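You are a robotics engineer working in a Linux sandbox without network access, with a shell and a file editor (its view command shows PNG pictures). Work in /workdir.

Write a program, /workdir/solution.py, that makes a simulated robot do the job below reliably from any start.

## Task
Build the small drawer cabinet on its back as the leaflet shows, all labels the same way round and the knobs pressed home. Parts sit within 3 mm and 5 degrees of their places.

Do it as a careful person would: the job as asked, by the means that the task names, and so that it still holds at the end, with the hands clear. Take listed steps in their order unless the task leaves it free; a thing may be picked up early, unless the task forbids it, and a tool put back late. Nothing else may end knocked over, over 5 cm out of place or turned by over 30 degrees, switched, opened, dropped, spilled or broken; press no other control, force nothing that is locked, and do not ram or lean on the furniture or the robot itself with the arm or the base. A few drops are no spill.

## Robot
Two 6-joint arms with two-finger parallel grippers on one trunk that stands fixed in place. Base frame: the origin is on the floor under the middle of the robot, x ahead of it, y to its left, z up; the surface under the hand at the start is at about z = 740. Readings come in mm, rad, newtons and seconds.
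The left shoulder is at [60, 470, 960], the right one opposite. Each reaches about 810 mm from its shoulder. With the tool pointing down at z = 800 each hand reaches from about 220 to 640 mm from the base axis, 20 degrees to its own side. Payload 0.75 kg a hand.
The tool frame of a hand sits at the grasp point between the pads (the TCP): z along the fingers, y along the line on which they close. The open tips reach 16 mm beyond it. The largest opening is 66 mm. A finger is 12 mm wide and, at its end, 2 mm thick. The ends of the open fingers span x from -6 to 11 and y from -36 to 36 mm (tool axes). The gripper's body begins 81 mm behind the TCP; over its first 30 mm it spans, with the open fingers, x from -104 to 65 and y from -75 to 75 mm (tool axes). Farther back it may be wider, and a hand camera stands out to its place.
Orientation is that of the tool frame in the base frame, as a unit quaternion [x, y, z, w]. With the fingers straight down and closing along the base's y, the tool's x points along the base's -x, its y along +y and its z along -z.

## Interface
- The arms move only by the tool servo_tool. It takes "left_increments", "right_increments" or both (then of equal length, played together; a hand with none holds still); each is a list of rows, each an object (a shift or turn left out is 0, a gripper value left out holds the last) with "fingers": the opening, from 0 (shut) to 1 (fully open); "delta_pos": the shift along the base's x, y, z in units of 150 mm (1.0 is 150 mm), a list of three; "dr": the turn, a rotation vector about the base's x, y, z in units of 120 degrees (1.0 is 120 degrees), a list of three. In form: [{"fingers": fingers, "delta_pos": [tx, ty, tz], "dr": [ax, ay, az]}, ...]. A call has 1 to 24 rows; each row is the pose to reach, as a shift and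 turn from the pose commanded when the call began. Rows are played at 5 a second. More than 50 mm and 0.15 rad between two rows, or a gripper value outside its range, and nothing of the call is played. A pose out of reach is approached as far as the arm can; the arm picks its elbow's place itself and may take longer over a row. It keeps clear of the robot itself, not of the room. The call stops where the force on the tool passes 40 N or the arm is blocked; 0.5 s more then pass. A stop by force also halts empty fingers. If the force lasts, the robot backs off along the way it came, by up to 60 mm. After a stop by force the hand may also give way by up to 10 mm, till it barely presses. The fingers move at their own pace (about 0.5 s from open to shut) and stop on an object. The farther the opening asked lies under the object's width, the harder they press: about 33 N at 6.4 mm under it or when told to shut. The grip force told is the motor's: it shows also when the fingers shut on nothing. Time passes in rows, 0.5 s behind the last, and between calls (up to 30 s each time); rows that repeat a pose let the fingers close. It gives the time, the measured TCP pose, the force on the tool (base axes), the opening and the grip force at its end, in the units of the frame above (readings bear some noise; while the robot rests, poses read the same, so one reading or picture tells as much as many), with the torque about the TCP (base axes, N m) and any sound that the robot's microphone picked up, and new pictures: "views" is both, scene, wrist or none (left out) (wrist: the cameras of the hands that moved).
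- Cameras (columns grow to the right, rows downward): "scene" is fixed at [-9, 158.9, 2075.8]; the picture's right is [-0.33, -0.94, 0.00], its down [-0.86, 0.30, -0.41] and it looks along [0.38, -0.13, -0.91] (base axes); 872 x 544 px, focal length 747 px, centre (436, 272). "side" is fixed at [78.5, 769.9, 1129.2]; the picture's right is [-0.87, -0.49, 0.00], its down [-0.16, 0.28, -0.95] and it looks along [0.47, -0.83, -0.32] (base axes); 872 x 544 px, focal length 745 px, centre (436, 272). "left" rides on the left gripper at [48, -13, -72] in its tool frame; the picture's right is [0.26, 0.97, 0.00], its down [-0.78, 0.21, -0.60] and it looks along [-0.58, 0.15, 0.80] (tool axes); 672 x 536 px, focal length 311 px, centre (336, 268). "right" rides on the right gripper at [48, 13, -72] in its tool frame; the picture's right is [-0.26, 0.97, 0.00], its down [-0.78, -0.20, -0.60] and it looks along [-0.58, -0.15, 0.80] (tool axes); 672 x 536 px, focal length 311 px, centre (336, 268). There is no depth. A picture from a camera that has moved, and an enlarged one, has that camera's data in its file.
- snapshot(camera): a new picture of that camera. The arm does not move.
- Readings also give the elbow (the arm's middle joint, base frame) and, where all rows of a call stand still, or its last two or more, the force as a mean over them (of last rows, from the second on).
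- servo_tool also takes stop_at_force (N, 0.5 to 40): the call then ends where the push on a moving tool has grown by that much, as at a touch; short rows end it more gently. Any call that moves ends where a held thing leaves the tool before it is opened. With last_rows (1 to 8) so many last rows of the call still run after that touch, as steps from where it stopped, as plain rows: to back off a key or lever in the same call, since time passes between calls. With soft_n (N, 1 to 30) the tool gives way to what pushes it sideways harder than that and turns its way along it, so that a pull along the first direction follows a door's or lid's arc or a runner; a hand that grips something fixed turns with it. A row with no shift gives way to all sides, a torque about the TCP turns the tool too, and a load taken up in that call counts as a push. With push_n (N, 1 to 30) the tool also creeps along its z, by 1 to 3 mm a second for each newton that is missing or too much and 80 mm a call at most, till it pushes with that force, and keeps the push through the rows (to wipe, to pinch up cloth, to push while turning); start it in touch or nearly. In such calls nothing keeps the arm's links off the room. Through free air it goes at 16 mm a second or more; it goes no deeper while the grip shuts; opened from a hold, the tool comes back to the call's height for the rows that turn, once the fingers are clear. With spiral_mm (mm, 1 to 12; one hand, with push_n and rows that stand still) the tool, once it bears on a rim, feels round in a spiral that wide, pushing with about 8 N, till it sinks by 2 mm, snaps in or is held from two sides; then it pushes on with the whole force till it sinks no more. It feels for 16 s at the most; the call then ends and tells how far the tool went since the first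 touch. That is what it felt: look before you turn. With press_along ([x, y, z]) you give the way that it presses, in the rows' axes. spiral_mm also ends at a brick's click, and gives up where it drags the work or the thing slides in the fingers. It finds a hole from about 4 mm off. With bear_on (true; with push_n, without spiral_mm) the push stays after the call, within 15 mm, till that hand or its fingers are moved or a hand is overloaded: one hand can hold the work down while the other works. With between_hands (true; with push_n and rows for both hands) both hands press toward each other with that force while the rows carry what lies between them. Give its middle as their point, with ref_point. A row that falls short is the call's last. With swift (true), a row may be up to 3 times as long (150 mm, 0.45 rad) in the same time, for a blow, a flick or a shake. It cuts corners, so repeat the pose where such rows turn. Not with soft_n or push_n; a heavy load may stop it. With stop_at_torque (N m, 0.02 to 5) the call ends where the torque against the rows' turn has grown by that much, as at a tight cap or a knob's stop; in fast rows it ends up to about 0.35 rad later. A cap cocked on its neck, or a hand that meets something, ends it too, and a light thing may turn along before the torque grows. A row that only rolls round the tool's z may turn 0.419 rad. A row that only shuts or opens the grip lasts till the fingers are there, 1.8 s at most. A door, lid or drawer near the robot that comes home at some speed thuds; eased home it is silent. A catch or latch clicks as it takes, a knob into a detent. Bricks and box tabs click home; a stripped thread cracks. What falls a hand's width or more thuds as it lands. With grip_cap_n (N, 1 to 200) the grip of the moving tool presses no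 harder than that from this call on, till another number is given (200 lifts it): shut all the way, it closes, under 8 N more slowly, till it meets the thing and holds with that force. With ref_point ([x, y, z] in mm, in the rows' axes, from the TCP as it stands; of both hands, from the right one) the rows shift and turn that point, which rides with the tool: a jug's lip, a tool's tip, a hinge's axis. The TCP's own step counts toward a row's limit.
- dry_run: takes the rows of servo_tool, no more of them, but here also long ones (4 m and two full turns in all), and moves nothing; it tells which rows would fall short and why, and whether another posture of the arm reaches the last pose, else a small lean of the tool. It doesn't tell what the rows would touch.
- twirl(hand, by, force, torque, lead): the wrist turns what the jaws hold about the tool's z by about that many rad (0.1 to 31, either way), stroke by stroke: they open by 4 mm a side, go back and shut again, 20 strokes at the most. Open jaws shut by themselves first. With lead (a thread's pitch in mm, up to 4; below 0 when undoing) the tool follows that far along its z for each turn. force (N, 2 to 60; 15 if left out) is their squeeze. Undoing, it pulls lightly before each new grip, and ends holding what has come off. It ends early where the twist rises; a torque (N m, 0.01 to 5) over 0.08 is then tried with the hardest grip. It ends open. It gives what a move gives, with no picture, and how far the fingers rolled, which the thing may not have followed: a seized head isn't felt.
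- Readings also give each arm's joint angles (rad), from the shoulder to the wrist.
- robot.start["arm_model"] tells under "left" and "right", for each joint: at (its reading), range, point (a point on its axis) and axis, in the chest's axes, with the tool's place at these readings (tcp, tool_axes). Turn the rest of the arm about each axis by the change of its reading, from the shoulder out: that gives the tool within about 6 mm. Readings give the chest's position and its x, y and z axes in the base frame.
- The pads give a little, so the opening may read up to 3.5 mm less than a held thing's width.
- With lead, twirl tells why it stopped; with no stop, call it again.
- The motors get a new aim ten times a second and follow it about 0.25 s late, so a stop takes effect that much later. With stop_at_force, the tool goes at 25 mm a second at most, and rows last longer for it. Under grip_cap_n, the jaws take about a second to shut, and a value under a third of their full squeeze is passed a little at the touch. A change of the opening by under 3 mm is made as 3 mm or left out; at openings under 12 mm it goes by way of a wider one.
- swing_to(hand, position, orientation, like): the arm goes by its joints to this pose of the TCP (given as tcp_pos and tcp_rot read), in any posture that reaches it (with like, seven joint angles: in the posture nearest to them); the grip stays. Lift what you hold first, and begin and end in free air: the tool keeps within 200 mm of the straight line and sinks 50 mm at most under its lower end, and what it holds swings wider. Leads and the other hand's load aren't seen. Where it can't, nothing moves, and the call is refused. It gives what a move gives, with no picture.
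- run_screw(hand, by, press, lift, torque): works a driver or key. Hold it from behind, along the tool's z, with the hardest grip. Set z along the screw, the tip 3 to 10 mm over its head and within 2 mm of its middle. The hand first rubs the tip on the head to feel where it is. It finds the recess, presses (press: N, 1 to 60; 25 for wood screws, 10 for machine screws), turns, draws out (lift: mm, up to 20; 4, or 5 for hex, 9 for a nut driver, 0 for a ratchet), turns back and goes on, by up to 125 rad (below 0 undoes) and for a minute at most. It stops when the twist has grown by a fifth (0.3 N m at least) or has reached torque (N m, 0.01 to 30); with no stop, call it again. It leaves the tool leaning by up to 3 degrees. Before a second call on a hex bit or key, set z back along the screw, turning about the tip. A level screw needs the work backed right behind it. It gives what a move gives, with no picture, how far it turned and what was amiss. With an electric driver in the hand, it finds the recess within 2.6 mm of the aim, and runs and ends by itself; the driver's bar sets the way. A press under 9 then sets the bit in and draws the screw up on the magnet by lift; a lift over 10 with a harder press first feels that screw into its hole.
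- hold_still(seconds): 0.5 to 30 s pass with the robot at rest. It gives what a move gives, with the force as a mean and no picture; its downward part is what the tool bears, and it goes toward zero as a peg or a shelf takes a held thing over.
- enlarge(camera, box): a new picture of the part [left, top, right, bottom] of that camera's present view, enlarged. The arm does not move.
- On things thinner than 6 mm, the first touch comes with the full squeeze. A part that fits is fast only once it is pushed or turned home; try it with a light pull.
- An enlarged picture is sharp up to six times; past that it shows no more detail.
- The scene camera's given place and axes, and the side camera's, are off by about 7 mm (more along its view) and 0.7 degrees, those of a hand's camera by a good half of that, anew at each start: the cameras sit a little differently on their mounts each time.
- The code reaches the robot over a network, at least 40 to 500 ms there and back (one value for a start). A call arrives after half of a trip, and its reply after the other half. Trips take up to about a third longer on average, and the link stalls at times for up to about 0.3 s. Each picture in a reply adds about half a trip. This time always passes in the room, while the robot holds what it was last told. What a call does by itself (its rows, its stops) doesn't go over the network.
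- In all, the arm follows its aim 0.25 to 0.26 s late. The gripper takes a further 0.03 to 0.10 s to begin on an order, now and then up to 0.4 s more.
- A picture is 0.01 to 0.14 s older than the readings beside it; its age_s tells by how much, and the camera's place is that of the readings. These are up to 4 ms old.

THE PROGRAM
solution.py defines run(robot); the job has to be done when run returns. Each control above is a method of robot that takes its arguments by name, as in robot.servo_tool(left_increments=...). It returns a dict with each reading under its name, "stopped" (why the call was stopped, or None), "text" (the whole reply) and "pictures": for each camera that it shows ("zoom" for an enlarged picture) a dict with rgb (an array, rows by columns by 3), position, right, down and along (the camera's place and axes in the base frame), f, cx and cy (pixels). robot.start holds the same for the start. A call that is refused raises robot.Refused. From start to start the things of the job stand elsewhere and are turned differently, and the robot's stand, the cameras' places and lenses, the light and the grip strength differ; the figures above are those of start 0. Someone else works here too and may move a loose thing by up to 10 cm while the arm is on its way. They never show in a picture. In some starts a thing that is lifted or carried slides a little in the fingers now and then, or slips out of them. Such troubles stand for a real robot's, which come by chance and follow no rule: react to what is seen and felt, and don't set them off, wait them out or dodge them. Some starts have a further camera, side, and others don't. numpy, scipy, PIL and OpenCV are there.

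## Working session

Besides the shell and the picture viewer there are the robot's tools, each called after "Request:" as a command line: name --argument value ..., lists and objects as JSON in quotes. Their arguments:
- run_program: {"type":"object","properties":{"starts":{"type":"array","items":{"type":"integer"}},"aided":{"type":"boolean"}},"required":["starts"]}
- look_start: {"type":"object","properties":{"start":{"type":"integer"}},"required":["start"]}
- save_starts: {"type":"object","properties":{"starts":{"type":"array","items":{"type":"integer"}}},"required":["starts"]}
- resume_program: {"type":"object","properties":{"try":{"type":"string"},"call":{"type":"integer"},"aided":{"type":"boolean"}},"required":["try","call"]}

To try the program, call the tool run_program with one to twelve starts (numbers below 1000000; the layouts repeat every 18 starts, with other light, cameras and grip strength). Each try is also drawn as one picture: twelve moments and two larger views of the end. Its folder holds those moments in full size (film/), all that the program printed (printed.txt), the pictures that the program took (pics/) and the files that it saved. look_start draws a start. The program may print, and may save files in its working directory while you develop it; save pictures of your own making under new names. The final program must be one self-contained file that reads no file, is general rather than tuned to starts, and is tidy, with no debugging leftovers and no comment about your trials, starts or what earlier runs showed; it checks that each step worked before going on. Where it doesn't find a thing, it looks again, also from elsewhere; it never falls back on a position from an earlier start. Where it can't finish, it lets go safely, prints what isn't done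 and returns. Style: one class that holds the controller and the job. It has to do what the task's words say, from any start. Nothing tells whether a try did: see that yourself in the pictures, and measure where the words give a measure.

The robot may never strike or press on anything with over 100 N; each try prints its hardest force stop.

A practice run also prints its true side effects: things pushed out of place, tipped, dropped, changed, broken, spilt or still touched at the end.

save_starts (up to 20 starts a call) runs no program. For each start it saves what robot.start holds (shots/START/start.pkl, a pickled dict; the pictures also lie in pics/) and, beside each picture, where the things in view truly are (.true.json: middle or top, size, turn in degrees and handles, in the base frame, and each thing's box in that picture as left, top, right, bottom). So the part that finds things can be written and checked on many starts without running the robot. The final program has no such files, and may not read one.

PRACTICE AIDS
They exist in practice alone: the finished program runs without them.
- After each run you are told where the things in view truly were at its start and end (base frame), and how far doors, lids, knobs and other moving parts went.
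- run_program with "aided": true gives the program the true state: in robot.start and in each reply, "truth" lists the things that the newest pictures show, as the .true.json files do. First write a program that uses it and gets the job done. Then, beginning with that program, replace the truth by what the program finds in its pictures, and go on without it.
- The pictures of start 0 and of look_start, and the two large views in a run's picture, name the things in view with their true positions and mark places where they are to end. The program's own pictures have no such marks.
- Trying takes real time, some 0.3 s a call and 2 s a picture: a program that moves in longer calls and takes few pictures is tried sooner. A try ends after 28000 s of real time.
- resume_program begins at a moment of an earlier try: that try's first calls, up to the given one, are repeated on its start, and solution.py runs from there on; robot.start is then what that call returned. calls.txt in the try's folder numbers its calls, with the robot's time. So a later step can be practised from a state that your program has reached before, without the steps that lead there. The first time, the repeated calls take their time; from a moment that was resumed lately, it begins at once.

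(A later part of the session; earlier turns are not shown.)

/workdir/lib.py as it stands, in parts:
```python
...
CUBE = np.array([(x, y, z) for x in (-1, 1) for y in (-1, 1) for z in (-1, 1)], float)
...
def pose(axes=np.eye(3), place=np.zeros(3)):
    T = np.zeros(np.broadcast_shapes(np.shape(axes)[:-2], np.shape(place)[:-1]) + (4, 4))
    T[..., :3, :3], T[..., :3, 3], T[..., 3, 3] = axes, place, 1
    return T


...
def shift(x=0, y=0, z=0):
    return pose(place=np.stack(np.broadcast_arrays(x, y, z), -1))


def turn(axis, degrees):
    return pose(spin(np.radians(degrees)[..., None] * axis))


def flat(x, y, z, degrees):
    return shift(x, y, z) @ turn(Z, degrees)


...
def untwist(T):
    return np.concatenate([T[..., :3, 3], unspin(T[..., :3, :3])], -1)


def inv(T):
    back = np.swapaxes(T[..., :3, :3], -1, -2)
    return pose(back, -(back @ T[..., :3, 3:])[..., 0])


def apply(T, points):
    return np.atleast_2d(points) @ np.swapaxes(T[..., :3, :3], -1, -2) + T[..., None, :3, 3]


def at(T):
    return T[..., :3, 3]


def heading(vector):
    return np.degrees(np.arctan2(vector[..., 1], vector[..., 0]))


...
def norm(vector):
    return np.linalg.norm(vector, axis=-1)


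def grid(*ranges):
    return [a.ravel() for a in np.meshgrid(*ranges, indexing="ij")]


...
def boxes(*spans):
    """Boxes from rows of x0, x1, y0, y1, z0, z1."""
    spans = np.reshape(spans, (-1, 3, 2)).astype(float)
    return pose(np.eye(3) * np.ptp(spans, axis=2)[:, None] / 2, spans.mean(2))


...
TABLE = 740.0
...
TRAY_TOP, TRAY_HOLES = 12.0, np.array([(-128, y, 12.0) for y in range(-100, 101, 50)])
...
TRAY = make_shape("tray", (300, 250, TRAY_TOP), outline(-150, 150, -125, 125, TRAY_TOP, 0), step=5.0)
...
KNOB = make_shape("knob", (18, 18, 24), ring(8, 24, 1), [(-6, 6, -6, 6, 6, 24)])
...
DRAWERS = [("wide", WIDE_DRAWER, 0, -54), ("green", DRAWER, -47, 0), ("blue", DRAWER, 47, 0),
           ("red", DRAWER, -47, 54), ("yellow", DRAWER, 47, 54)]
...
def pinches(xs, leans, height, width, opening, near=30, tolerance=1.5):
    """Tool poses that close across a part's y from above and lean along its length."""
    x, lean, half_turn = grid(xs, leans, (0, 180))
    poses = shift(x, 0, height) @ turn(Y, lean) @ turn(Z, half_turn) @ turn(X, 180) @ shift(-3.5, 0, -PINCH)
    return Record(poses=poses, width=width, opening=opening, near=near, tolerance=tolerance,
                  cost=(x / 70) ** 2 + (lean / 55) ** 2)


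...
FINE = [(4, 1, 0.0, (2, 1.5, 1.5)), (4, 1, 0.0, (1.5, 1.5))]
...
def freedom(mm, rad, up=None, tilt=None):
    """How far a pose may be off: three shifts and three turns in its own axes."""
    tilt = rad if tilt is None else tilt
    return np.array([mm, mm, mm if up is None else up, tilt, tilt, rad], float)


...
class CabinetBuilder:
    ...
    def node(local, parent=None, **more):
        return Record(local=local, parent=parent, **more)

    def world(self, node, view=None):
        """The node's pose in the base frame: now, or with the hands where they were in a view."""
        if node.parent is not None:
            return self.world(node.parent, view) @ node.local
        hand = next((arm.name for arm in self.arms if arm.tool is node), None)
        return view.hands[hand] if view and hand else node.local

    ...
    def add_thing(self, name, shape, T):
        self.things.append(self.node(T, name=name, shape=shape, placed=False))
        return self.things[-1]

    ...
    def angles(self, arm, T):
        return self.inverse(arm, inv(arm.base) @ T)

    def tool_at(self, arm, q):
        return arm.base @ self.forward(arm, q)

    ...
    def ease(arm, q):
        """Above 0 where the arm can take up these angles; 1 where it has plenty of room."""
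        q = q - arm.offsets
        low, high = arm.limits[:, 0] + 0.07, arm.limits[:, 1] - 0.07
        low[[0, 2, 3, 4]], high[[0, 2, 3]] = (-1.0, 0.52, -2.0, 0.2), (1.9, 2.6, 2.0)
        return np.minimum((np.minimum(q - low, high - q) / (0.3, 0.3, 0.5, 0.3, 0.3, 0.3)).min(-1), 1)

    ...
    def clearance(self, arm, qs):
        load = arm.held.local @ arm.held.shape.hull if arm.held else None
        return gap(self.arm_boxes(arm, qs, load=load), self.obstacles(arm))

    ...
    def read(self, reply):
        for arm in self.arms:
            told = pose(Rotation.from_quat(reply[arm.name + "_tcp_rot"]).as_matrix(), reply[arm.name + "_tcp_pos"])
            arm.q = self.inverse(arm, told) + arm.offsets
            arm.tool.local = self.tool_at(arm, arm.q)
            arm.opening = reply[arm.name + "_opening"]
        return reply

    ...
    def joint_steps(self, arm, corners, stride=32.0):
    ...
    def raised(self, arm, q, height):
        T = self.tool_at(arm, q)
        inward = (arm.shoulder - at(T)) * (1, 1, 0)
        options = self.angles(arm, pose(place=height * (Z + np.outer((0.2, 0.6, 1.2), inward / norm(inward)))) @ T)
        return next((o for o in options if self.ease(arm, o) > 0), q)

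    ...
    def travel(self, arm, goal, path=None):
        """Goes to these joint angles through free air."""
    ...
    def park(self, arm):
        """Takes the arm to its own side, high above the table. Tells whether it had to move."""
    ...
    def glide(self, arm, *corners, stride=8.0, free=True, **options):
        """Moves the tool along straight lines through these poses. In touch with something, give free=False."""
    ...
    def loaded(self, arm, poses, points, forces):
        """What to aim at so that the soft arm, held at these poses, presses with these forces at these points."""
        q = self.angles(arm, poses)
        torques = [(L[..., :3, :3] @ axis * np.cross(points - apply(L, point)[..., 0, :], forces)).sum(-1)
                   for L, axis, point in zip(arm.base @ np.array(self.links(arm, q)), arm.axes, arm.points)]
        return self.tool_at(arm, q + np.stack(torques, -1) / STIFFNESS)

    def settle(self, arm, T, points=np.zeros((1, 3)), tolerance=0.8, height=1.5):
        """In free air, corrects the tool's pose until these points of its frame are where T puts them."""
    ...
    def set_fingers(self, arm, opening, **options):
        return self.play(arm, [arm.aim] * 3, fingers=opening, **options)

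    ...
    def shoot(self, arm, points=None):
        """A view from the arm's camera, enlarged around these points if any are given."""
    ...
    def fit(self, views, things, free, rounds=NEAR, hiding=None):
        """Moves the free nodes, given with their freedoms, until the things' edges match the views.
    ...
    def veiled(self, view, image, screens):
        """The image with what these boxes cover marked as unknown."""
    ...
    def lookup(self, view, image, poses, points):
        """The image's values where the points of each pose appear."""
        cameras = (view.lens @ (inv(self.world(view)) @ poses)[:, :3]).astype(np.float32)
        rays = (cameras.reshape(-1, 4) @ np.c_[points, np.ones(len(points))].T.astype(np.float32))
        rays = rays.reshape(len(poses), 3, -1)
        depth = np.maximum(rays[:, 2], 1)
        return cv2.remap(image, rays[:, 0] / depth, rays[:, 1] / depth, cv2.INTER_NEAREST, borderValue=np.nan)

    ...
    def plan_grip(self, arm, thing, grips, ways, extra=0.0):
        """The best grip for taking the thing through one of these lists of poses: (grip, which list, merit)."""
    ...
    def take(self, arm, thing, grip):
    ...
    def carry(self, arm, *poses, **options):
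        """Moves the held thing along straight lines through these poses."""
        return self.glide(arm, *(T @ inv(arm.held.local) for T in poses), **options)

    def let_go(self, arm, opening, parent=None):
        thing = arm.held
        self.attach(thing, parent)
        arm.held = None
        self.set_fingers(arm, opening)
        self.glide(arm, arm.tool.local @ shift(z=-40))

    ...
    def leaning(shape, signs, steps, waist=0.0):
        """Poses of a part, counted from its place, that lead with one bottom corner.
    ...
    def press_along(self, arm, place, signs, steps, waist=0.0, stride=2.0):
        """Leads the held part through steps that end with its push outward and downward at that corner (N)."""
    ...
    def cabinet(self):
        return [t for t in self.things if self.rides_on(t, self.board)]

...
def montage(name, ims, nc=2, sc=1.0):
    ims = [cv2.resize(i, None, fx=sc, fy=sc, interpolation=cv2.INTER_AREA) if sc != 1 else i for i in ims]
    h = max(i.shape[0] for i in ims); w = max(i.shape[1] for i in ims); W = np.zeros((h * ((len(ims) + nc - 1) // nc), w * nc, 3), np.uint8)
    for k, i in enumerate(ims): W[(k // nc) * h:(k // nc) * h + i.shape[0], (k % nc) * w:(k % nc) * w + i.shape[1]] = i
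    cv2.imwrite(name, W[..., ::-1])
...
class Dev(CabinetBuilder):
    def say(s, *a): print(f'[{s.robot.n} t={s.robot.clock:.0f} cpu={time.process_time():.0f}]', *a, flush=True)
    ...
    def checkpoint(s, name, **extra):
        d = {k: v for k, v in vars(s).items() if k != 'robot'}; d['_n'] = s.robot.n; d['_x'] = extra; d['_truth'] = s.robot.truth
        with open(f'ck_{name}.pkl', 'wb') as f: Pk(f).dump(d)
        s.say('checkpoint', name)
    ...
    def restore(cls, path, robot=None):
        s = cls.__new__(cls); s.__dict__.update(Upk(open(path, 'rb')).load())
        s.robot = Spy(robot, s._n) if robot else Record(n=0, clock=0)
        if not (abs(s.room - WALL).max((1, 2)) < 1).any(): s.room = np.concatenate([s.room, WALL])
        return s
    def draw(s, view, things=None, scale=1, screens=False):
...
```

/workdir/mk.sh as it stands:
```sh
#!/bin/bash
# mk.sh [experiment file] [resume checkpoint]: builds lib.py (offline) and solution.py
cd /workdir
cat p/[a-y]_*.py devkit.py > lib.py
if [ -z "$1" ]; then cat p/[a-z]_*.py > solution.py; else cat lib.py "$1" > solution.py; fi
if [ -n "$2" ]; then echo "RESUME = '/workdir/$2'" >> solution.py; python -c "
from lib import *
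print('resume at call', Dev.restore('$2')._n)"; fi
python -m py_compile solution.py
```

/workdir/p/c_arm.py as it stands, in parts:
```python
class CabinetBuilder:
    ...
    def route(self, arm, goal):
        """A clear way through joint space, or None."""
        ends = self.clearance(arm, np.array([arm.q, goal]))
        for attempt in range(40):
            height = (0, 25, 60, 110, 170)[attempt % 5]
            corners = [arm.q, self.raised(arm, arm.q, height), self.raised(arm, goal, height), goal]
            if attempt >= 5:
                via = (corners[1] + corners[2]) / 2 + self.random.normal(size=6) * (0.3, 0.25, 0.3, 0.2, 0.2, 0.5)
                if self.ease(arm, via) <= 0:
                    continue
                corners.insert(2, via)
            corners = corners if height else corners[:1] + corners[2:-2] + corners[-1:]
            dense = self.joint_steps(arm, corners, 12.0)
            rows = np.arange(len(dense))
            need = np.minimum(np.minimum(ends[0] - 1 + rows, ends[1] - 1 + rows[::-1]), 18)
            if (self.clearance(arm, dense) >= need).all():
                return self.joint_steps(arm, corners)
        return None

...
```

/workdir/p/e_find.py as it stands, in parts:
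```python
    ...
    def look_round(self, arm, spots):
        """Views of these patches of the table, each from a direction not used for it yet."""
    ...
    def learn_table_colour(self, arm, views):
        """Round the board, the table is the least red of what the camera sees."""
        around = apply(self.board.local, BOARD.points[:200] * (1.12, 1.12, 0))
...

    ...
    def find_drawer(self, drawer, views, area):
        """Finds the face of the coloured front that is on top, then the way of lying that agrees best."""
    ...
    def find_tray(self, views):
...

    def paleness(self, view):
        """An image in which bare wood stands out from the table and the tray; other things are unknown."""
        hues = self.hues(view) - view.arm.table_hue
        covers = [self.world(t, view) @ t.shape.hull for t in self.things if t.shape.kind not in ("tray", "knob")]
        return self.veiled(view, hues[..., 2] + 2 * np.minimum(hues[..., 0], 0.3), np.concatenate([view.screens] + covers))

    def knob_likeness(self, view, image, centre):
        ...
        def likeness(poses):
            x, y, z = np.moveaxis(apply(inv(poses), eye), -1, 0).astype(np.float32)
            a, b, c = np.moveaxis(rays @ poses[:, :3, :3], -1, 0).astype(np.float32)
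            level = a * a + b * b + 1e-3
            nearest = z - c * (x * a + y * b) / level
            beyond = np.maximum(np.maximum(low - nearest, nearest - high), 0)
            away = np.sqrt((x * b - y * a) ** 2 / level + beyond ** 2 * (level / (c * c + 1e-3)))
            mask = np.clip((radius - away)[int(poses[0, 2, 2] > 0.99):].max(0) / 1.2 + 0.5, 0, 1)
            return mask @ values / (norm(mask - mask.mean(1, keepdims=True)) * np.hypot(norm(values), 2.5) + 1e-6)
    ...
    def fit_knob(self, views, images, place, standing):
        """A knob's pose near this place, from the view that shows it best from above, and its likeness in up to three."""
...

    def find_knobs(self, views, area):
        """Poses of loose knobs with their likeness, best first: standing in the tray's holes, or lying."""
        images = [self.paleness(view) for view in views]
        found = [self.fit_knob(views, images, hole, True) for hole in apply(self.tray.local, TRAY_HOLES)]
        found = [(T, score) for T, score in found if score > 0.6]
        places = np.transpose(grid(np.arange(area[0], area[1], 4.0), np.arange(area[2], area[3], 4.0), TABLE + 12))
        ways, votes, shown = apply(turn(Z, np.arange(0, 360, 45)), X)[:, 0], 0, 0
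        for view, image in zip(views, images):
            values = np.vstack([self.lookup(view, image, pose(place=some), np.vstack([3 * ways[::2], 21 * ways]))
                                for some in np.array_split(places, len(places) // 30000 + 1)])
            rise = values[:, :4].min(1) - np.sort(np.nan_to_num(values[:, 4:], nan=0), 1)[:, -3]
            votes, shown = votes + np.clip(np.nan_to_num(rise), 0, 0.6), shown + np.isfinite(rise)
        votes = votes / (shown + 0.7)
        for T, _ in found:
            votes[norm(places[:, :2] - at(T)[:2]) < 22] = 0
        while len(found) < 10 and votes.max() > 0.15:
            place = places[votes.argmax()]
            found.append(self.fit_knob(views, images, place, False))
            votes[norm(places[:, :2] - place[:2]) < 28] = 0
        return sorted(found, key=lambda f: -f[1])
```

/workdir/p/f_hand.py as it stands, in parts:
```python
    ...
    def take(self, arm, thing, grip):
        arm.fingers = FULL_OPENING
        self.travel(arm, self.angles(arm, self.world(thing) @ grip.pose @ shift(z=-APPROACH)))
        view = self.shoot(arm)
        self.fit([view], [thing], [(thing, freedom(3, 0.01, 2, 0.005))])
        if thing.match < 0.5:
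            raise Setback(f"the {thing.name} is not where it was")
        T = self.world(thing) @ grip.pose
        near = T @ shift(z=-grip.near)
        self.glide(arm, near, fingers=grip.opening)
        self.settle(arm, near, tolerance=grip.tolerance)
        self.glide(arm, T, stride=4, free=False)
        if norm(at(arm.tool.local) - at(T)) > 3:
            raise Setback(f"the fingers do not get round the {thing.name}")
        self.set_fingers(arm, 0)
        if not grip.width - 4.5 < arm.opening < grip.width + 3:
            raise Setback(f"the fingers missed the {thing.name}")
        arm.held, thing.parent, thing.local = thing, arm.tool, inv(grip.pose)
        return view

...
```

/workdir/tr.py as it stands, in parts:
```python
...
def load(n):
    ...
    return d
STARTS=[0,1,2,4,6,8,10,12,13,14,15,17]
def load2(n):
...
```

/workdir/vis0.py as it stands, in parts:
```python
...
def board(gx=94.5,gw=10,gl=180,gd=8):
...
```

```bash
cd /workdir && python - <<'E'
s=open('p/e_find.py').read()
s=s.replace("[int(poses[0, 2, 2] > 0.99):]","[4 * int(poses[0, 2, 2] > 0.99):]")
s=s.replace('''    def paleness(self, view):
        """An image in which bare wood stands out from the table and the tray; other things are unknown."""
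        hues = self.hues(view) - view.arm.table_hue
        covers = [self.world(t, view) @ t.shape.hull for t in self.things if t.shape.kind not in ("tray", "knob")]
''','''    def paleness(self, view, knob=None):
        """An image in which bare wood stands out from the table and the tray; known things but this knob are veiled."""
        hues = self.hues(view) - view.arm.table_hue
        covers = [self.world(t, view) @ t.shape.hull for t in self.things if t.shape is not TRAY and t is not knob]
''')
a=s.index('    def find_knobs')
s=s[:a]+'''    def find_standing_knobs(self, views):
        images = [self.paleness(view) for view in views]
        found = [self.fit_knob(views, images, hole, True) for hole in apply(self.tray.local, TRAY_HOLES)]
        return [T for T, likeness in found if likeness > 0.5]

    def find_lying_knobs(self, views, area):
        """Poses at which knobs seem to lie, likeliest first."""
        images = [self.paleness(view) for view in views]
        places = np.transpose(grid(np.arange(area[0], area[1], 4.0), np.arange(area[2], area[3], 4.0), TABLE + 12))
        ways, votes, shown = apply(turn(Z, np.arange(0, 360, 45)), X)[:, 0], 0, 0
        for view, image in zip(views, images):
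            values = np.vstack([self.lookup(view, image, pose(place=some), np.vstack([3 * ways[::2], 21 * ways]))
                                for some in np.array_split(places, len(places) // 30000 + 1)])
            rise = values[:, :4].min(1) - np.sort(np.nan_to_num(values[:, 4:], nan=0), 1)[:, -3]
            votes, shown = votes + np.clip(np.nan_to_num(rise), 0, 0.6), shown + np.isfinite(rise)
        votes, found = votes / (shown + 0.7), []
        while len(found) < 8 and votes.max() > 0.15:
            place = places[votes.argmax()]
            found.append(self.fit_knob(views, images, place, False))
            votes[norm(places[:, :2] - place[:2]) < 28] = 0
        return [T for T, likeness in sorted(found, key=lambda f: -f[1]) if likeness > 0.55]
'''
open('p/e_find.py','w').write(s)
E
cat > t/kn1.py <<'E'
import sys; sys.path.insert(0,'/workdir')
from tr import *
for n in (map(int,sys.argv[1:]) if len(sys.argv)>1 else STARTS):
    d=load2(n); d.tray=d.things[-1]; V=d.V['right']+[v for v in d.V['cal'] if v.arm is d.right]
    im=[d.paleness(v) for v in V]
    sc=[round(float(d.fit_knob(V,im,h,True)[1]),2) for h in apply(d.tray.local,TRAY_HOLES)]
    for T in d.find_standing_knobs(V): d.add_thing('knob',KNOB,T)
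    print(n,sc,[(apply(T,12*Z)[0]-d.off)[:2].round().tolist() for T in d.find_lying_knobs(V,(260,720,-540,60))],flush=True)
E
cat > x/e14.py <<'E'
def drawer_steps(shape):
    p=np.degrees(np.arcsin(12/shape.size[0]))
    return np.array([(p,14,-5,-4,100,0,0,0),(p,14,-5,-4,82,0,0,0),(p,14,0,-4,82,.7,0,0),(0,14,0,-4,82,.7,0,0),(0,14,0,0,82,.2,.7,0),
                     (0,0,0,0,81,0,.7,.3),(0,0,0,0,70,0,.3,.5),(0,0,0,0,11,0,.5,0)])
D6=np.array([1,1,1,57.3,57.3,57.3])
def experiment(d):
    L,R=d.left,d.right; ims=[]
    d.park(L)
    V=d.look_round(R,[(400,-100),(350,-300),(480,-420),(500,-290),(570,-180)])
    d.learn_table_colour(R,V); d.say('hue',R.table_hue)
    d.unexplored=boxes((620,1000,-300,330,TABLE,1100))
    dr={}
    for name,shape,x,y in sorted(DRAWERS,key=lambda r:['blue','red','green','yellow','wide'].index(r[0])):
        t=d.node(np.eye(4),shape=shape,colour=name,name=name,home=shift(x,y,12))
        b=d.find_drawer(t,V,(280,780,-560,0)); t.local=b.local; d.things.append(t); dr[name]=t
        d.say(name,at(t.local),round(heading(t.local[:3,0])),round(b.match,2),round(b.score),round(b.lead))
    d.tray=d.add_thing('tray',TRAY,d.find_tray(V).local)
    d.knobs=[d.add_thing('knob',KNOB,T) for T in d.find_standing_knobs(V)]; d.say('knobs',[at(k.local).round() for k in d.knobs])
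    d.drawers=dr
    d.checkpoint('seen')
    for name,shape,x,y in DRAWERS:
        t=dr[name]; steps=drawer_steps(shape)
        signs=[(sx,-1) for sx in (-1,1)]
        ways=[d.board.local@t.home@d.leaning(shape,sg,steps) for sg in signs]
        grip,w,merit=d.plan_grip(R,t,pinches(range(-20,21,10),range(-30,31,5),85,47,62),ways,[0.5*(sg[0]*x>0) for sg in signs])
        if grip is None: d.say('no grip',name); continue
        sg=signs[w]; before=t.local
        v=d.take(R,t,grip); d.say(name,sg,round(merit,2),at(grip.pose),grip.pose[:3,2],'open',R.opening,round(t.match,2))
        d.glide(R,shift(z=60)@R.tool.local)
        d.travel(R,d.angles(R,shift(z=15)@ways[w][0]@inv(t.local))); d.carry(R,ways[w][0],stride=3)
        v=d.shoot(R); b0,t0=d.board.local,t.local
        d.fit([v],[c for c in d.cabinet()],[(d.board,freedom(3,.01,1,.002))])
        d.fit([v],[t],[(t,freedom(2,.015))]); ims.append(d.draw(v))
        d.say('  board',(untwist(inv(b0)@d.board.local)*D6).round(1),'hand',(untwist(inv(t0)@t.local)*D6).round(1),round(t.match,2),t.shown)
        H=d.board.local@t.home; P=H@d.leaning(shape,sg,steps)
        d.carry(R,shift(z=-5)@P[0],stride=3); d.settle(R,shift(z=-5)@P[0]@inv(t.local),height=3)
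        out=[]
        for k in range(1,len(steps)):
            e=d.press_along(R,H,sg,steps[k:k+1],stride=2 if k<7 else 4); out.append((e*(*sg,1)).round(1))
            if e[2]>6: break
        d.say('  ',*out)
        if e[2]>6: d.checkpoint('stuck'); break
        d.let_go(R,56,d.board); t.local=t.home
        d.set_fingers(R,66); d.glide(R,shift(z=40)@R.tool.local); v=d.shoot(R); ims.append(d.draw(v))
    montage('e2.png',ims,4,0.7)
    d.checkpoint('drawers')
E
./mk.sh x/e14.py runs/035_start3/ck_upright.pkl
(python t/kn1.py 0 1 2 4 6 8 > t/o1.txt 2>&1 &) ; python t/kn1.py 10 12 13 14 15 17 | cut -c1-170; sleep 3; cat t/o1.txt | cut -c1-170
```

```text
resume at call 401
10 [0.78, 0.76, 0.76, 0.78, 0.8] []
12 [0.82, 0.81, 0.79, 0.81, 0.78] [[482.0, -211.0]]
13 [0.71, 0.72, 0.76, 0.83, 0.83] []
14 [0.77, 0.77, 0.76, 0.73, 0.75] [[613.0, -404.0]]
15 [0.69, 0.83, 0.78, 0.12, 0.83] [[298.0, -300.0]]
17 [0.87, 0.9, 0.87, 0.88, 0.92] []
0 [0.77, 0.78, 0.78, 0.78, 0.16] [[328.0, -67.0]]
1 [0.59, 0.53, 0.7, 0.68, 0.77] [[305.0, -278.0]]
2 [0.72, 0.72, 0.75, 0.81, 0.15] [[301.0, -238.0], [498.0, -227.0]]
4 [0.79, 0.79, 0.75, 0.77, 0.0] [[301.0, -188.0], [460.0, -232.0], [607.0, -278.0]]
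6 [0.77, 0.77, 0.77, 0.76, 0.8] [[618.0, -157.0]]
8 [0.81, 0.8, 0.84, 0.14, 0.23] [[296.0, -174.0], [608.0, -131.0], [605.0, -362.0]]
```

Request:
resume_program --try "runs/035_start3" --call 401

```text
start 3: the program ran to its end; ended at 1032 s after 18 calls; force stops 0; side effects: chest drawer grey is still touched; picture: runs/036_start3/film.png
truly, at the start (base frame, mm): grooved back board middle [396.0, 12.0, 746.0], turned -86.0 degrees; housed side panel middle [429.0, 348.0, 796.0], turned 3.0 degrees; housed side panel middle [437.0, 205.0, 796.0], turned 3.0 degrees; slotted panel middle [435.0, 241.0, 792.0], turned 3.0 degrees; short upright middle [431.0, 312.0, 792.0], turned 3.0 degrees; plain panel middle [427.0, 384.0, 792.0], turned 3.0 degrees; plain panel middle [433.0, 276.0, 792.0], turned 3.0 degrees; plain panel middle [439.0, 169.0, 792.0], turned 3.0 degrees; red drawer box middle [496.0, -295.0, 796.0], turned 0.0 degrees; yellow drawer box middle [356.0, -193.0, 796.0], turned -100.0 degrees; green drawer box middle [374.0, -295.0, 796.0], turned 0.0 degrees; blue drawer box middle [513.0, -227.0, 796.0], turned 179.0 degrees; wide drawer box middle [439.0, -411.0, 796.0], turned 137.0 degrees; wooden knob middle [282.0, -195.0, 758.0], turned 90.0 degrees; wooden knob middle [282.0, -245.0, 758.0], turned 90.0 degrees; wooden knob middle [282.0, -295.0, 758.0], turned 90.0 degrees
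truly, at the end (base frame, mm): grooved back board middle [347.0, 6.0, 746.0], turned -101.0 degrees; housed side panel middle [365.0, 100.0, 792.0], turned 169.0 degrees; housed side panel middle [329.0, -88.0, 792.0], turned -11.0 degrees; slotted panel middle [373.0, 1.0, 796.0], turned 79.0 degrees; short upright middle [373.0, 1.0, 796.0], turned -11.0 degrees; plain panel middle [427.0, -9.0, 796.0], turned 79.0 degrees; plain panel middle [321.0, 11.0, 796.0], turned 79.0 degrees; plain panel middle [268.0, 21.0, 796.0], turned -101.0 degrees; red drawer box middle [496.0, -295.0, 796.0], turned 0.0 degrees; yellow drawer box middle [356.0, -193.0, 796.0], turned -100.0 degrees; green drawer box middle [374.0, -295.0, 796.0], turned 0.0 degrees; blue drawer box middle [513.0, -227.0, 796.0], turned 179.0 degrees; wide drawer box middle [437.0, -411.0, 854.0], turned 137.0 degrees; wooden knob middle [282.0, -195.0, 758.0], turned 90.0 degrees; wooden knob middle [282.0, -245.0, 758.0], turned 90.0 degrees; wooden knob middle [282.0, -295.0, 758.0], turned 90.0 degrees
[413 t=1004 cpu=1] hue [-0.23 -0.09  4.51]
[413 t=1004 cpu=4] blue [ 511.24 -229.77  752.04] 179 0.97 470 122
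[413 t=1004 cpu=7] red [ 493.99 -297.26  752.23] 0 0.87 389 198
[413 t=1004 cpu=10] green [ 372.41 -297.14  752.28] 0 0.88 503 431
[413 t=1004 cpu=13] yellow [ 354.78 -195.5   752.13] -100 0.96 391 193
[413 t=1004 cpu=16] wide [ 436.73 -413.    751.67] 137 0.91 829 193
[413 t=1004 cpu=17] knobs [array([ 279., -398.,  746.]), array([ 279., -348.,  746.]), array([ 279., -297.,  746.]), array([ 279., -247.,  746.]), array([ 281., -198.,  746.])]
[413 t=1004 cpu=17] checkpoint seen
[418 t=1030 cpu=17] wide (1, -1) 1.87 [ 6.5  0.  97. ] [ 0. -0. -1.] open 46.4 1.0
Traceback (most recent call last):
  File "solution.py", line 1326, in run
    try: experiment(d)
         ~~~~~~~~~~^^^
  File "solution.py", line 1359, in experiment
    d.travel(R,d.angles(R,shift(z=15)@ways[w][0]@inv(t.local))); d.carry(R,ways[w][0],stride=3)
    ~~~~~~~~^^^^^^^^^^^^^^^^^^^^^^^^^^^^^^^^^^^^^^^^^^^^^^^^^^^
  File "solution.py", line 547, in travel
    raise Setback(f"no clear way for the {arm.name} arm")
<run_path>.Setback: no clear way for the right arm
[419 t=1032 cpu=18] FAILED
[419 t=1032 cpu=18] checkpoint fail
```

```bash
cd /workdir && cat > t/r1.py <<'E'
import sys; sys.path.insert(0,'/workdir')
from lib import *
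exec(open('/workdir/x/e14.py').read())
d=Dev.restore('/workdir/runs/036_start3/ck_fail.pkl'); R=d.right; t=R.held
way=d.board.local@t.home@d.leaning(t.shape,(1,-1),drawer_steps(t.shape))
goal=d.angles(R,shift(z=15)@way[0]@inv(t.local)); print(R.q,goal,d.ease(R,R.q),d.ease(R,goal),d.clearance(R,np.array([R.q,goal])))
for h in (25,60,110,170):
    c=[R.q,d.raised(R,R.q,h),d.raised(R,goal,h),goal]; dense=d.joint_steps(R,c,12.)
    print(h,[at(d.tool_at(R,q)).round() for q in c]); print(d.clearance(R,dense).round().astype(int))
print(R.limits)
E
python t/r1.py
```

```text
[ 0.17  0.17  1.88 -0.01  1.09  0.92] [ 1.25  0.53  1.11 -0.25  1.4  -0.11] 1.0 1.0 [14.29 27.  ]
25 [array([ 431., -409.,  905.]), array([ 426., -410.,  930.]), array([270.,   5., 997.]), array([272.,   9., 972.])]
[15 15 15 10  5  0 -3 -2 -1  0  1  2  3  4  5  6  7  9 10 11 12 12 13 14 15 16 17 19 20 21 22 23 24 25 27 28 30 32 34 36 38 39 40 40 40 40 40 40 40 40 40 40 40 40 40 40 35 27]
60 [array([ 431., -409.,  905.]), array([ 419., -411.,  965.]), array([ 267.,   -2., 1032.]), array([272.,   9., 972.])]
[15 15 15 16 18 28 29 30 31 32 34 35 36 37 38 39 40 40 40 40 40 40 40 40 40 40 40 40 40 40 40 40 40 40 40 40 40 40 40 40 40 40 40 40 40 40 40 40 40 40 40 40 40 40 40 40 40 40 40 40 40 40 37 27]
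110 [array([ 431., -409.,  905.]), array([ 409., -413., 1015.]), array([ 263.,  -11., 1082.]), array([272.,   9., 972.])]
[14 15 15 15 23 34 40 40 40 40 40 40 40 40 40 40 40 40 40 40 40 40 40 40 40 40 40 40 40 40 40 40 40 40 40 40 40 40 40 40 40 40 40 40 40 40 40 40 40 40 40 40 40 40 40 40 40 40 40 40 40 40 40 40 40 40
 40 40 40 40 40 38 27]
170 [array([ 431., -409.,  905.]), array([ 397., -414., 1075.]), array([ 231.,  -84., 1142.]), array([272.,   9., 972.])]
[14 14 14 15 21 31 40 40 40 40 40 40 40 40 40 40 40 40 40 40 40 40 40 40 40 40 40 40 40 40 40 40 40 40 40 40 40 40 40 40 40 40 40 40 40 40 40 40 40 40 40 40 40 40 40 40 40 40 40 40 40 40 40 40 40 40
 40 40 40 40 40 40 40 40 40 40 40 40 40 40 40 40 40 38 27]
[[-3.05  3.05]
 [-1.82  1.22]
 [ 0.03  3.11]
 [-3.05  3.05]
 [-1.83  2.2 ]
 [-3.05  3.05]]
```

```bash
cd /workdir && python - <<'E'
s=open('p/c_arm.py').read()
s=s.replace('''            rows = np.arange(len(dense))
            need = np.minimum(np.minimum(ends[0] - 1 + rows, ends[1] - 1 + rows[::-1]), 18)''','''            rows = np.maximum(np.arange(len(dense)) - 6, 0)
            need = np.minimum(np.minimum(ends[0] + rows, ends[1] + rows[::-1]) - 2, 18)''')
open('p/c_arm.py','w').write(s)
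s=open('x/e14.py').read()
a=s.index('    d.park(L)'); b=s.index('    for name,shape,x,y in DRAWERS:')
s=s[:a]+'    dr=d.drawers\n'+s[b:]
open('x/e14.py','w').write(s)
E
./mk.sh x/e14.py runs/036_start3/ck_seen.pkl
```

```text
resume at call 413
```

Request:
resume_program --try "runs/036_start3" --call 413

```text
start 3: the program ran to its end; ended at 1268 s after 117 calls; force stops 0; side effects: none; picture: runs/037_start3/film.png
truly, at the start (base frame, mm): grooved back board middle [396.0, 12.0, 746.0], turned -86.0 degrees; housed side panel middle [429.0, 348.0, 796.0], turned 3.0 degrees; housed side panel middle [437.0, 205.0, 796.0], turned 3.0 degrees; slotted panel middle [435.0, 241.0, 792.0], turned 3.0 degrees; short upright middle [431.0, 312.0, 792.0], turned 3.0 degrees; plain panel middle [427.0, 384.0, 792.0], turned 3.0 degrees; plain panel middle [433.0, 276.0, 792.0], turned 3.0 degrees; plain panel middle [439.0, 169.0, 792.0], turned 3.0 degrees; red drawer box middle [496.0, -295.0, 796.0], turned 0.0 degrees; yellow drawer box middle [356.0, -193.0, 796.0], turned -100.0 degrees; green drawer box middle [374.0, -295.0, 796.0], turned 0.0 degrees; blue drawer box middle [513.0, -227.0, 796.0], turned 179.0 degrees; wide drawer box middle [439.0, -411.0, 796.0], turned 137.0 degrees; wooden knob middle [282.0, -195.0, 758.0], turned 90.0 degrees; wooden knob middle [282.0, -245.0, 758.0], turned 90.0 degrees; wooden knob middle [282.0, -295.0, 758.0], turned 90.0 degrees
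truly, at the end (base frame, mm): grooved back board middle [347.0, 6.0, 746.0], turned -101.0 degrees; housed side panel middle [364.0, 100.0, 792.0], turned 169.0 degrees; housed side panel middle [328.0, -88.0, 792.0], turned -11.0 degrees; slotted panel middle [373.0, 1.0, 796.0], turned 79.0 degrees; short upright middle [373.0, 1.0, 796.0], turned -11.0 degrees; plain panel middle [426.0, -9.0, 796.0], turned 79.0 degrees; plain panel middle [319.0, 11.0, 796.0], turned 79.0 degrees; plain panel middle [267.0, 21.0, 796.0], turned -101.0 degrees; red drawer box middle [408.0, 43.0, 796.0], turned -101.0 degrees; yellow drawer box middle [390.0, -50.0, 796.0], turned -101.0 degrees; green drawer box middle [355.0, 53.0, 796.0], turned -101.0 degrees; blue drawer box middle [337.0, -41.0, 796.0], turned -101.0 degrees; wide drawer box middle [293.0, 17.0, 796.0], turned -101.0 degrees; wooden knob middle [282.0, -195.0, 758.0], turned 90.0 degrees; wooden knob middle [282.0, -245.0, 758.0], turned 90.0 degrees; wooden knob middle [282.0, -295.0, 758.0], turned 90.0 degrees
[418 t=1013 cpu=1] wide (1, -1) 1.87 [ 6.5  0.  97. ] [ 0. -0. -1.] open 46.4 1.0
[423 t=1025 cpu=1]   board [ 0.1 -0.3  0.1 -0.1  0.1  0.1] hand [-0.9 -0.2  0.7 -0.1  0.2  0.1] 1.0 146
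[431 t=1048 cpu=1]    [-0.3 -0.1  0.9] [ 2.2 -3.  -0.8] [ 2.7 -1.4 -1.1] [ 0.7  1.  -1.5] [ 0.4  2.7 -1.3] [-0.   1.6  0. ] [-1.3  1.7  0.4]
[441 t=1066 cpu=1] green (1, -1) 1.6 [ 9.73  0.   97.5 ] [-0.26 -0.   -0.97] open 46.4 1.0
[446 t=1077 cpu=1]   board [-0.1 -0.4 -0.  -0.1  0.  -0.3] hand [-1.3 -1.1  0.6 -0.7  0.3  0.3] 0.93 197
[455 t=1103 cpu=1]    [-0.9  0.4  1.1] [ 0.1 -1.3 -1.1] [ 2.1 -2.  -1. ] [ 0.6 -0.2 -0.3] [-0.   1.5 -0.4] [-1.   0.9  0.1] [-1.7  1.2  1.3]
[465 t=1120 cpu=1] blue (-1, -1) 1.51 [16.5  0.  97. ] [ 0. -0. -1.] open 46.1 0.94
[469 t=1130 cpu=2]   board [-0.3  0.   0.2  0.1  0.   0.2] hand [-0.7 -0.4  1.5 -0.3  0.1 -0. ] 0.98 202
[478 t=1155 cpu=2]    [0.4 0.6 0.2] [ 1.8  1.7 -0.9] [2.5 1.1 0.8] [0.6 0.4 1.2] [ 0.2  2.4 -1.3] [-0.4  0.6 -1.8] [0.7 1.2 0.8]
[488 t=1173 cpu=2] red (1, -1) 1.47 [19.73  0.   97.5 ] [-0.26 -0.   -0.97] open 46.1 0.97
[493 t=1184 cpu=2]   board [-0.3  0.5 -0.8 -0.1  0.1 -0.6] hand [-1.7 -1.3  1.9 -0.8  0.7  0.2] 0.93 199
[503 t=1212 cpu=2]    [-1.1  0.3  1.7] [ 0.1 -1.4 -0.1] [ 1.9 -1.2  0. ] [0.3 0.9 0.6] [-1.   2.5  0.1] [-0.6  1.9 -0.3] [-1.2  2.3  1.8]
[513 t=1229 cpu=3] yellow (-1, -1) 1.83 [ 6.5  0.  97. ] [ 0. -0. -1.] open 46.4 0.93
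[517 t=1238 cpu=3]   board [ 0.6 -1.3  0.5 -0.  -0.   0.5] hand [ 1.9  1.4 -0.   1.  -0.1  0. ] 0.97 203
[525 t=1260 cpu=3]    [-1.  -0.3 -3.5] [ 1.5  1.6 -1.3] [ 1.9  1.  -0. ] [ 0.8 -0.6  0.3] [-0.6  1.3 -1.7] [-1.1  0.  -0.6] [0.9 1.  0.7]
[530 t=1268 cpu=3] checkpoint drawers
```

```bash
cd /workdir && python - <<'E'
s=open('p/f_hand.py').read()
s=s.replace('''        view = self.shoot(arm)
        self.fit([view], [thing], [(thing, freedom(3, 0.01, 2, 0.005))])
        if thing.match < 0.5:
''','''        view = self.shoot(arm)
        if thing.shape is KNOB:
            T, thing.match = self.fit_knob([view], [self.paleness(view, thing)], apply(thing.local, 12 * Z)[0],
                                           thing.local[2, 2] > 0.99)
            thing.local = T if thing.match >= 0.5 else thing.local
        else:
            self.fit([view], [thing], [(thing, freedom(3, 0.01, 2, 0.005))])
        if thing.match < 0.5:
''')
open('p/f_hand.py','w').write(s)
E
cat > x/e15.py <<'E'
D6=np.array([1,1,1,57.3,57.3,57.3])
def experiment(d):
    L,R=d.left,d.right; ims=[]
    for n,(t,dr) in enumerate(zip(d.knobs[::-1],d.drawers.values())):
        g=pinches([0],[0],19,18,32,tolerance=0.7); g.poses=(turn(Z,np.arange(0,360,20))@g.poses[0]); g.cost=np.zeros(18)
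        ways=[d.world(dr)@flat(0,0,82,a)@shift(z=np.array([30,0])) for a in range(0,360,20)]
        grip,w,merit=d.plan_grip(R,t,g,ways)
        before=t.local; v=d.take(R,t,grip)
        d.say('knob',n,round(merit,2),'open',R.opening,round(t.match,2),(at(inv(before)@d.world(t))).round(1))
        d.glide(R,shift(z=30)@R.tool.local)
        H=ways[w][1]
        d.travel(R,d.angles(R,shift(z=35)@H@inv(t.local))); d.carry(R,shift(z=18)@H,stride=3)
        v=d.shoot(R); b0,t0,r0=d.board.local,t.local,dr.local
        d.fit([v],d.cabinet(),[(d.board,freedom(3,.01,1,.002))])
        z=d.shoot(R,apply(d.world(dr),CUBE*(30,30,10)+92*Z))
        d.fit([v,z],[dr],[(dr,freedom(1.5,.005,.5,.002))],FINE)
        ring_=d.node(np.eye(4),t,shape=KNOB); d.fit([z],[ring_],[(ring_,freedom(2,.001,.5))],hiding=[])
        ims.append(d.draw(z,[dr,ring_]))
        d.say('  board',(untwist(inv(b0)@d.board.local)*D6).round(1),'drawer',(untwist(inv(r0)@dr.local)*D6).round(1),round(dr.match,2),'ring',at(t.local@ring_.local)-at(t.local),round(ring_.match,2))
        H=pose(H[:3,:3],apply(d.world(dr),82*Z)[0])
        d.carry(R,shift(z=11)@H,stride=2); d.settle(R,shift(z=11)@H@inv(t.local),apply(t.local,0*Z),0.5,2.5)
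        def push(f,z=0):
            r=d.glide(R,d.loaded(R,shift(z=z)@H@inv(t.local),at(H),-f*Z),stride=2,free=False)
            return f"{f}:{(at(d.world(t))-at(H)).round(1)}/{-0+r['right_contact_force'][2]:.0f}"
        d.say('  ',push(0,4),push(0.5),push(2))
        ims.append(d.shoot(R,apply(d.world(dr),CUBE*(30,30,10)+92*Z)).rgb)
        try: d.say('  ',*[push(f) for f in (5,9,13,17,21,25)])
        except Setback as e: d.say(e)
        ims.append(d.shoot(R,apply(d.world(dr),CUBE*(30,30,10)+92*Z)).rgb)
        d.say('  back',push(0))
        d.let_go(R,32,dr); t.local=shift(z=82)
        if n==0: d.checkpoint('knob0')
    montage('e2.png',ims,6,0.45)
    d.checkpoint('knobs')
E
./mk.sh x/e15.py runs/037_start3/ck_drawers.pkl
```

```text
resume at call 530
```

Request:
resume_program --try "runs/037_start3" --call 530

```text
start 3: the program ran to its end; ended at 1312 s after 27 calls; force stops 0; side effects: none; picture: runs/038_start3/film.png
truly, at the start (base frame, mm): grooved back board middle [396.0, 12.0, 746.0], turned -86.0 degrees; housed side panel middle [429.0, 348.0, 796.0], turned 3.0 degrees; housed side panel middle [437.0, 205.0, 796.0], turned 3.0 degrees; slotted panel middle [435.0, 241.0, 792.0], turned 3.0 degrees; short upright middle [431.0, 312.0, 792.0], turned 3.0 degrees; plain panel middle [427.0, 384.0, 792.0], turned 3.0 degrees; plain panel middle [433.0, 276.0, 792.0], turned 3.0 degrees; plain panel middle [439.0, 169.0, 792.0], turned 3.0 degrees; red drawer box middle [496.0, -295.0, 796.0], turned 0.0 degrees; yellow drawer box middle [356.0, -193.0, 796.0], turned -100.0 degrees; green drawer box middle [374.0, -295.0, 796.0], turned 0.0 degrees; blue drawer box middle [513.0, -227.0, 796.0], turned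 179.0 degrees; wide drawer box middle [439.0, -411.0, 796.0], turned 137.0 degrees; wooden knob middle [282.0, -195.0, 758.0], turned 90.0 degrees; wooden knob middle [282.0, -245.0, 758.0], turned 90.0 degrees; wooden knob middle [282.0, -295.0, 758.0], turned 90.0 degrees
truly, at the end (base frame, mm): grooved back board middle [346.0, 6.0, 746.0], turned -101.0 degrees; housed side panel middle [364.0, 100.0, 792.0], turned 169.0 degrees; housed side panel middle [328.0, -88.0, 792.0], turned -11.0 degrees; slotted panel middle [373.0, 1.0, 796.0], turned 79.0 degrees; short upright middle [373.0, 1.0, 796.0], turned -11.0 degrees; plain panel middle [426.0, -9.0, 796.0], turned 79.0 degrees; plain panel middle [319.0, 10.0, 796.0], turned 79.0 degrees; plain panel middle [267.0, 21.0, 796.0], turned -101.0 degrees; red drawer box middle [408.0, 42.0, 796.0], turned -101.0 degrees; yellow drawer box middle [390.0, -50.0, 796.0], turned -101.0 degrees; green drawer box middle [355.0, 52.0, 796.0], turned -101.0 degrees; blue drawer box middle [337.0, -41.0, 796.0], turned -101.0 degrees; wide drawer box middle [293.0, 16.0, 796.0], turned -101.0 degrees; wooden knob middle [337.0, -41.0, 846.0], turned 34.0 degrees; wooden knob middle [282.0, -245.0, 758.0], turned 90.0 degrees; wooden knob middle [282.0, -295.0, 758.0], turned 90.0 degrees
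[536 t=1278 cpu=1] knob 0 2.3 open 16.6 0.91 [-0.1  1.9  0.6]
[541 t=1287 cpu=1]   board [ 0.1 -0.3  0.3  0.  -0.  -0. ] drawer [ 0.  -0.2  0.1 -0.  -0.  -0.1] 0.68 ring [ 1.09 -0.75 -0.  ] 0.5
[545 t=1293 cpu=1]    0:[ 0.6 -0.4  3.2]/3 0.5:[0.9 0.3 1.2]/7 2:[1.  0.3 1. ]/10
[552 t=1302 cpu=1]    5:[1.2 0.3 0.9]/15 9:[1.5 0.2 0.8]/17 13:[1.7 0.  0.7]/19 17:[ 1.5 -0.8 -1.1]/20 21:[ 0.9 -1.1 -2.6]/23 25:[ 1.2 -1.2 -3.3]/25
[555 t=1309 cpu=1]   back 0:[ 0.2 -1.  -2.1]/-4
[557 t=1312 cpu=1] checkpoint knob0
Traceback (most recent call last):
  File "solution.py", line 1331, in run
    try: experiment(d)
         ~~~~~~~~~~^^^
  File "solution.py", line 1342, in experiment
    before=t.local; v=d.take(R,t,grip)
                      ~~~~~~^^^^^^^^^^
  File "solution.py", line 1169, in take
    self.travel(arm, self.angles(arm, self.world(thing) @ grip.pose @ shift(z=-APPROACH)))
                                                          ^^^^^^^^^
AttributeError: 'NoneType' object has no attribute 'pose'
[557 t=1312 cpu=1] FAILED
[557 t=1312 cpu=1] checkpoint fail
```

```bash
cd /workdir && python - <<'E'
import pickle,glob,cv2,numpy as np
L=pickle.load(open('runs/038_start3/log.pkl','rb'))
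print([k for k in L[-5]['r']])
for e in L[12:25]:
    r=e['r']; print(e['n'],e['name'],r.get('right_tcp_pos'),r.get('right_contact_force'),r.get('right_opening'),[l for l in r['text'].split('\n') if 'sound' in l or 'click' in l or 'heard' in l])
f=sorted(glob.glob('runs/038_start3/pics/*.png')); print(f)
cv2.imwrite('v/a.png',np.hstack([cv2.resize(cv2.imread(x),(504,402)) for x in f[-3:]]))
E
```

```text
['stopped', 'text', '1.75 times; it has an f, cx and cy of its own']
543 servo_tool [339.8, -42.5, 866.3] [1.5, 2.4, 2.8] 16.6 []
544 servo_tool [340.1, -41.8, 864.3] [0.1, 0.2, 6.9] 16.6 []
545 servo_tool [340.2, -41.8, 864.1] [0.4, 2.7, 9.7] 16.6 []
546 enlarge None None None []
547 servo_tool [340.3, -41.9, 864.0] [0.8, 3.2, 14.9] 16.6 []
548 servo_tool [340.5, -42.0, 863.9] [-2.3, -0.2, 16.6] 16.6 []
549 servo_tool [340.6, -42.1, 863.8] [-2.5, -1.3, 19.1] 16.6 []
550 servo_tool [340.5, -42.9, 862.0] [-0.7, 0.3, 19.6] 16.6 []
551 servo_tool [339.9, -43.1, 860.5] [2.8, 5.8, 23.0] 16.6 ['heard: snap']
552 servo_tool [340.2, -43.2, 859.8] [0.2, 2.8, 25.2] 16.6 []
553 enlarge None None None []
554 servo_tool [339.8, -43.3, 859.9] [4.4, 8.0, 7.4] 16.6 []
555 servo_tool [339.4, -43.0, 861.0] [0.4, 0.7, -4.3] 16.6 []
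['runs/038_start3/pics/596_right.png', 'runs/038_start3/pics/598_right.png', 'runs/038_start3/pics/606_right.png', 'runs/038_start3/pics/607_zoom.png', 'runs/038_start3/pics/612_zoom.png', 'runs/038_start3/pics/619_zoom.png']
```

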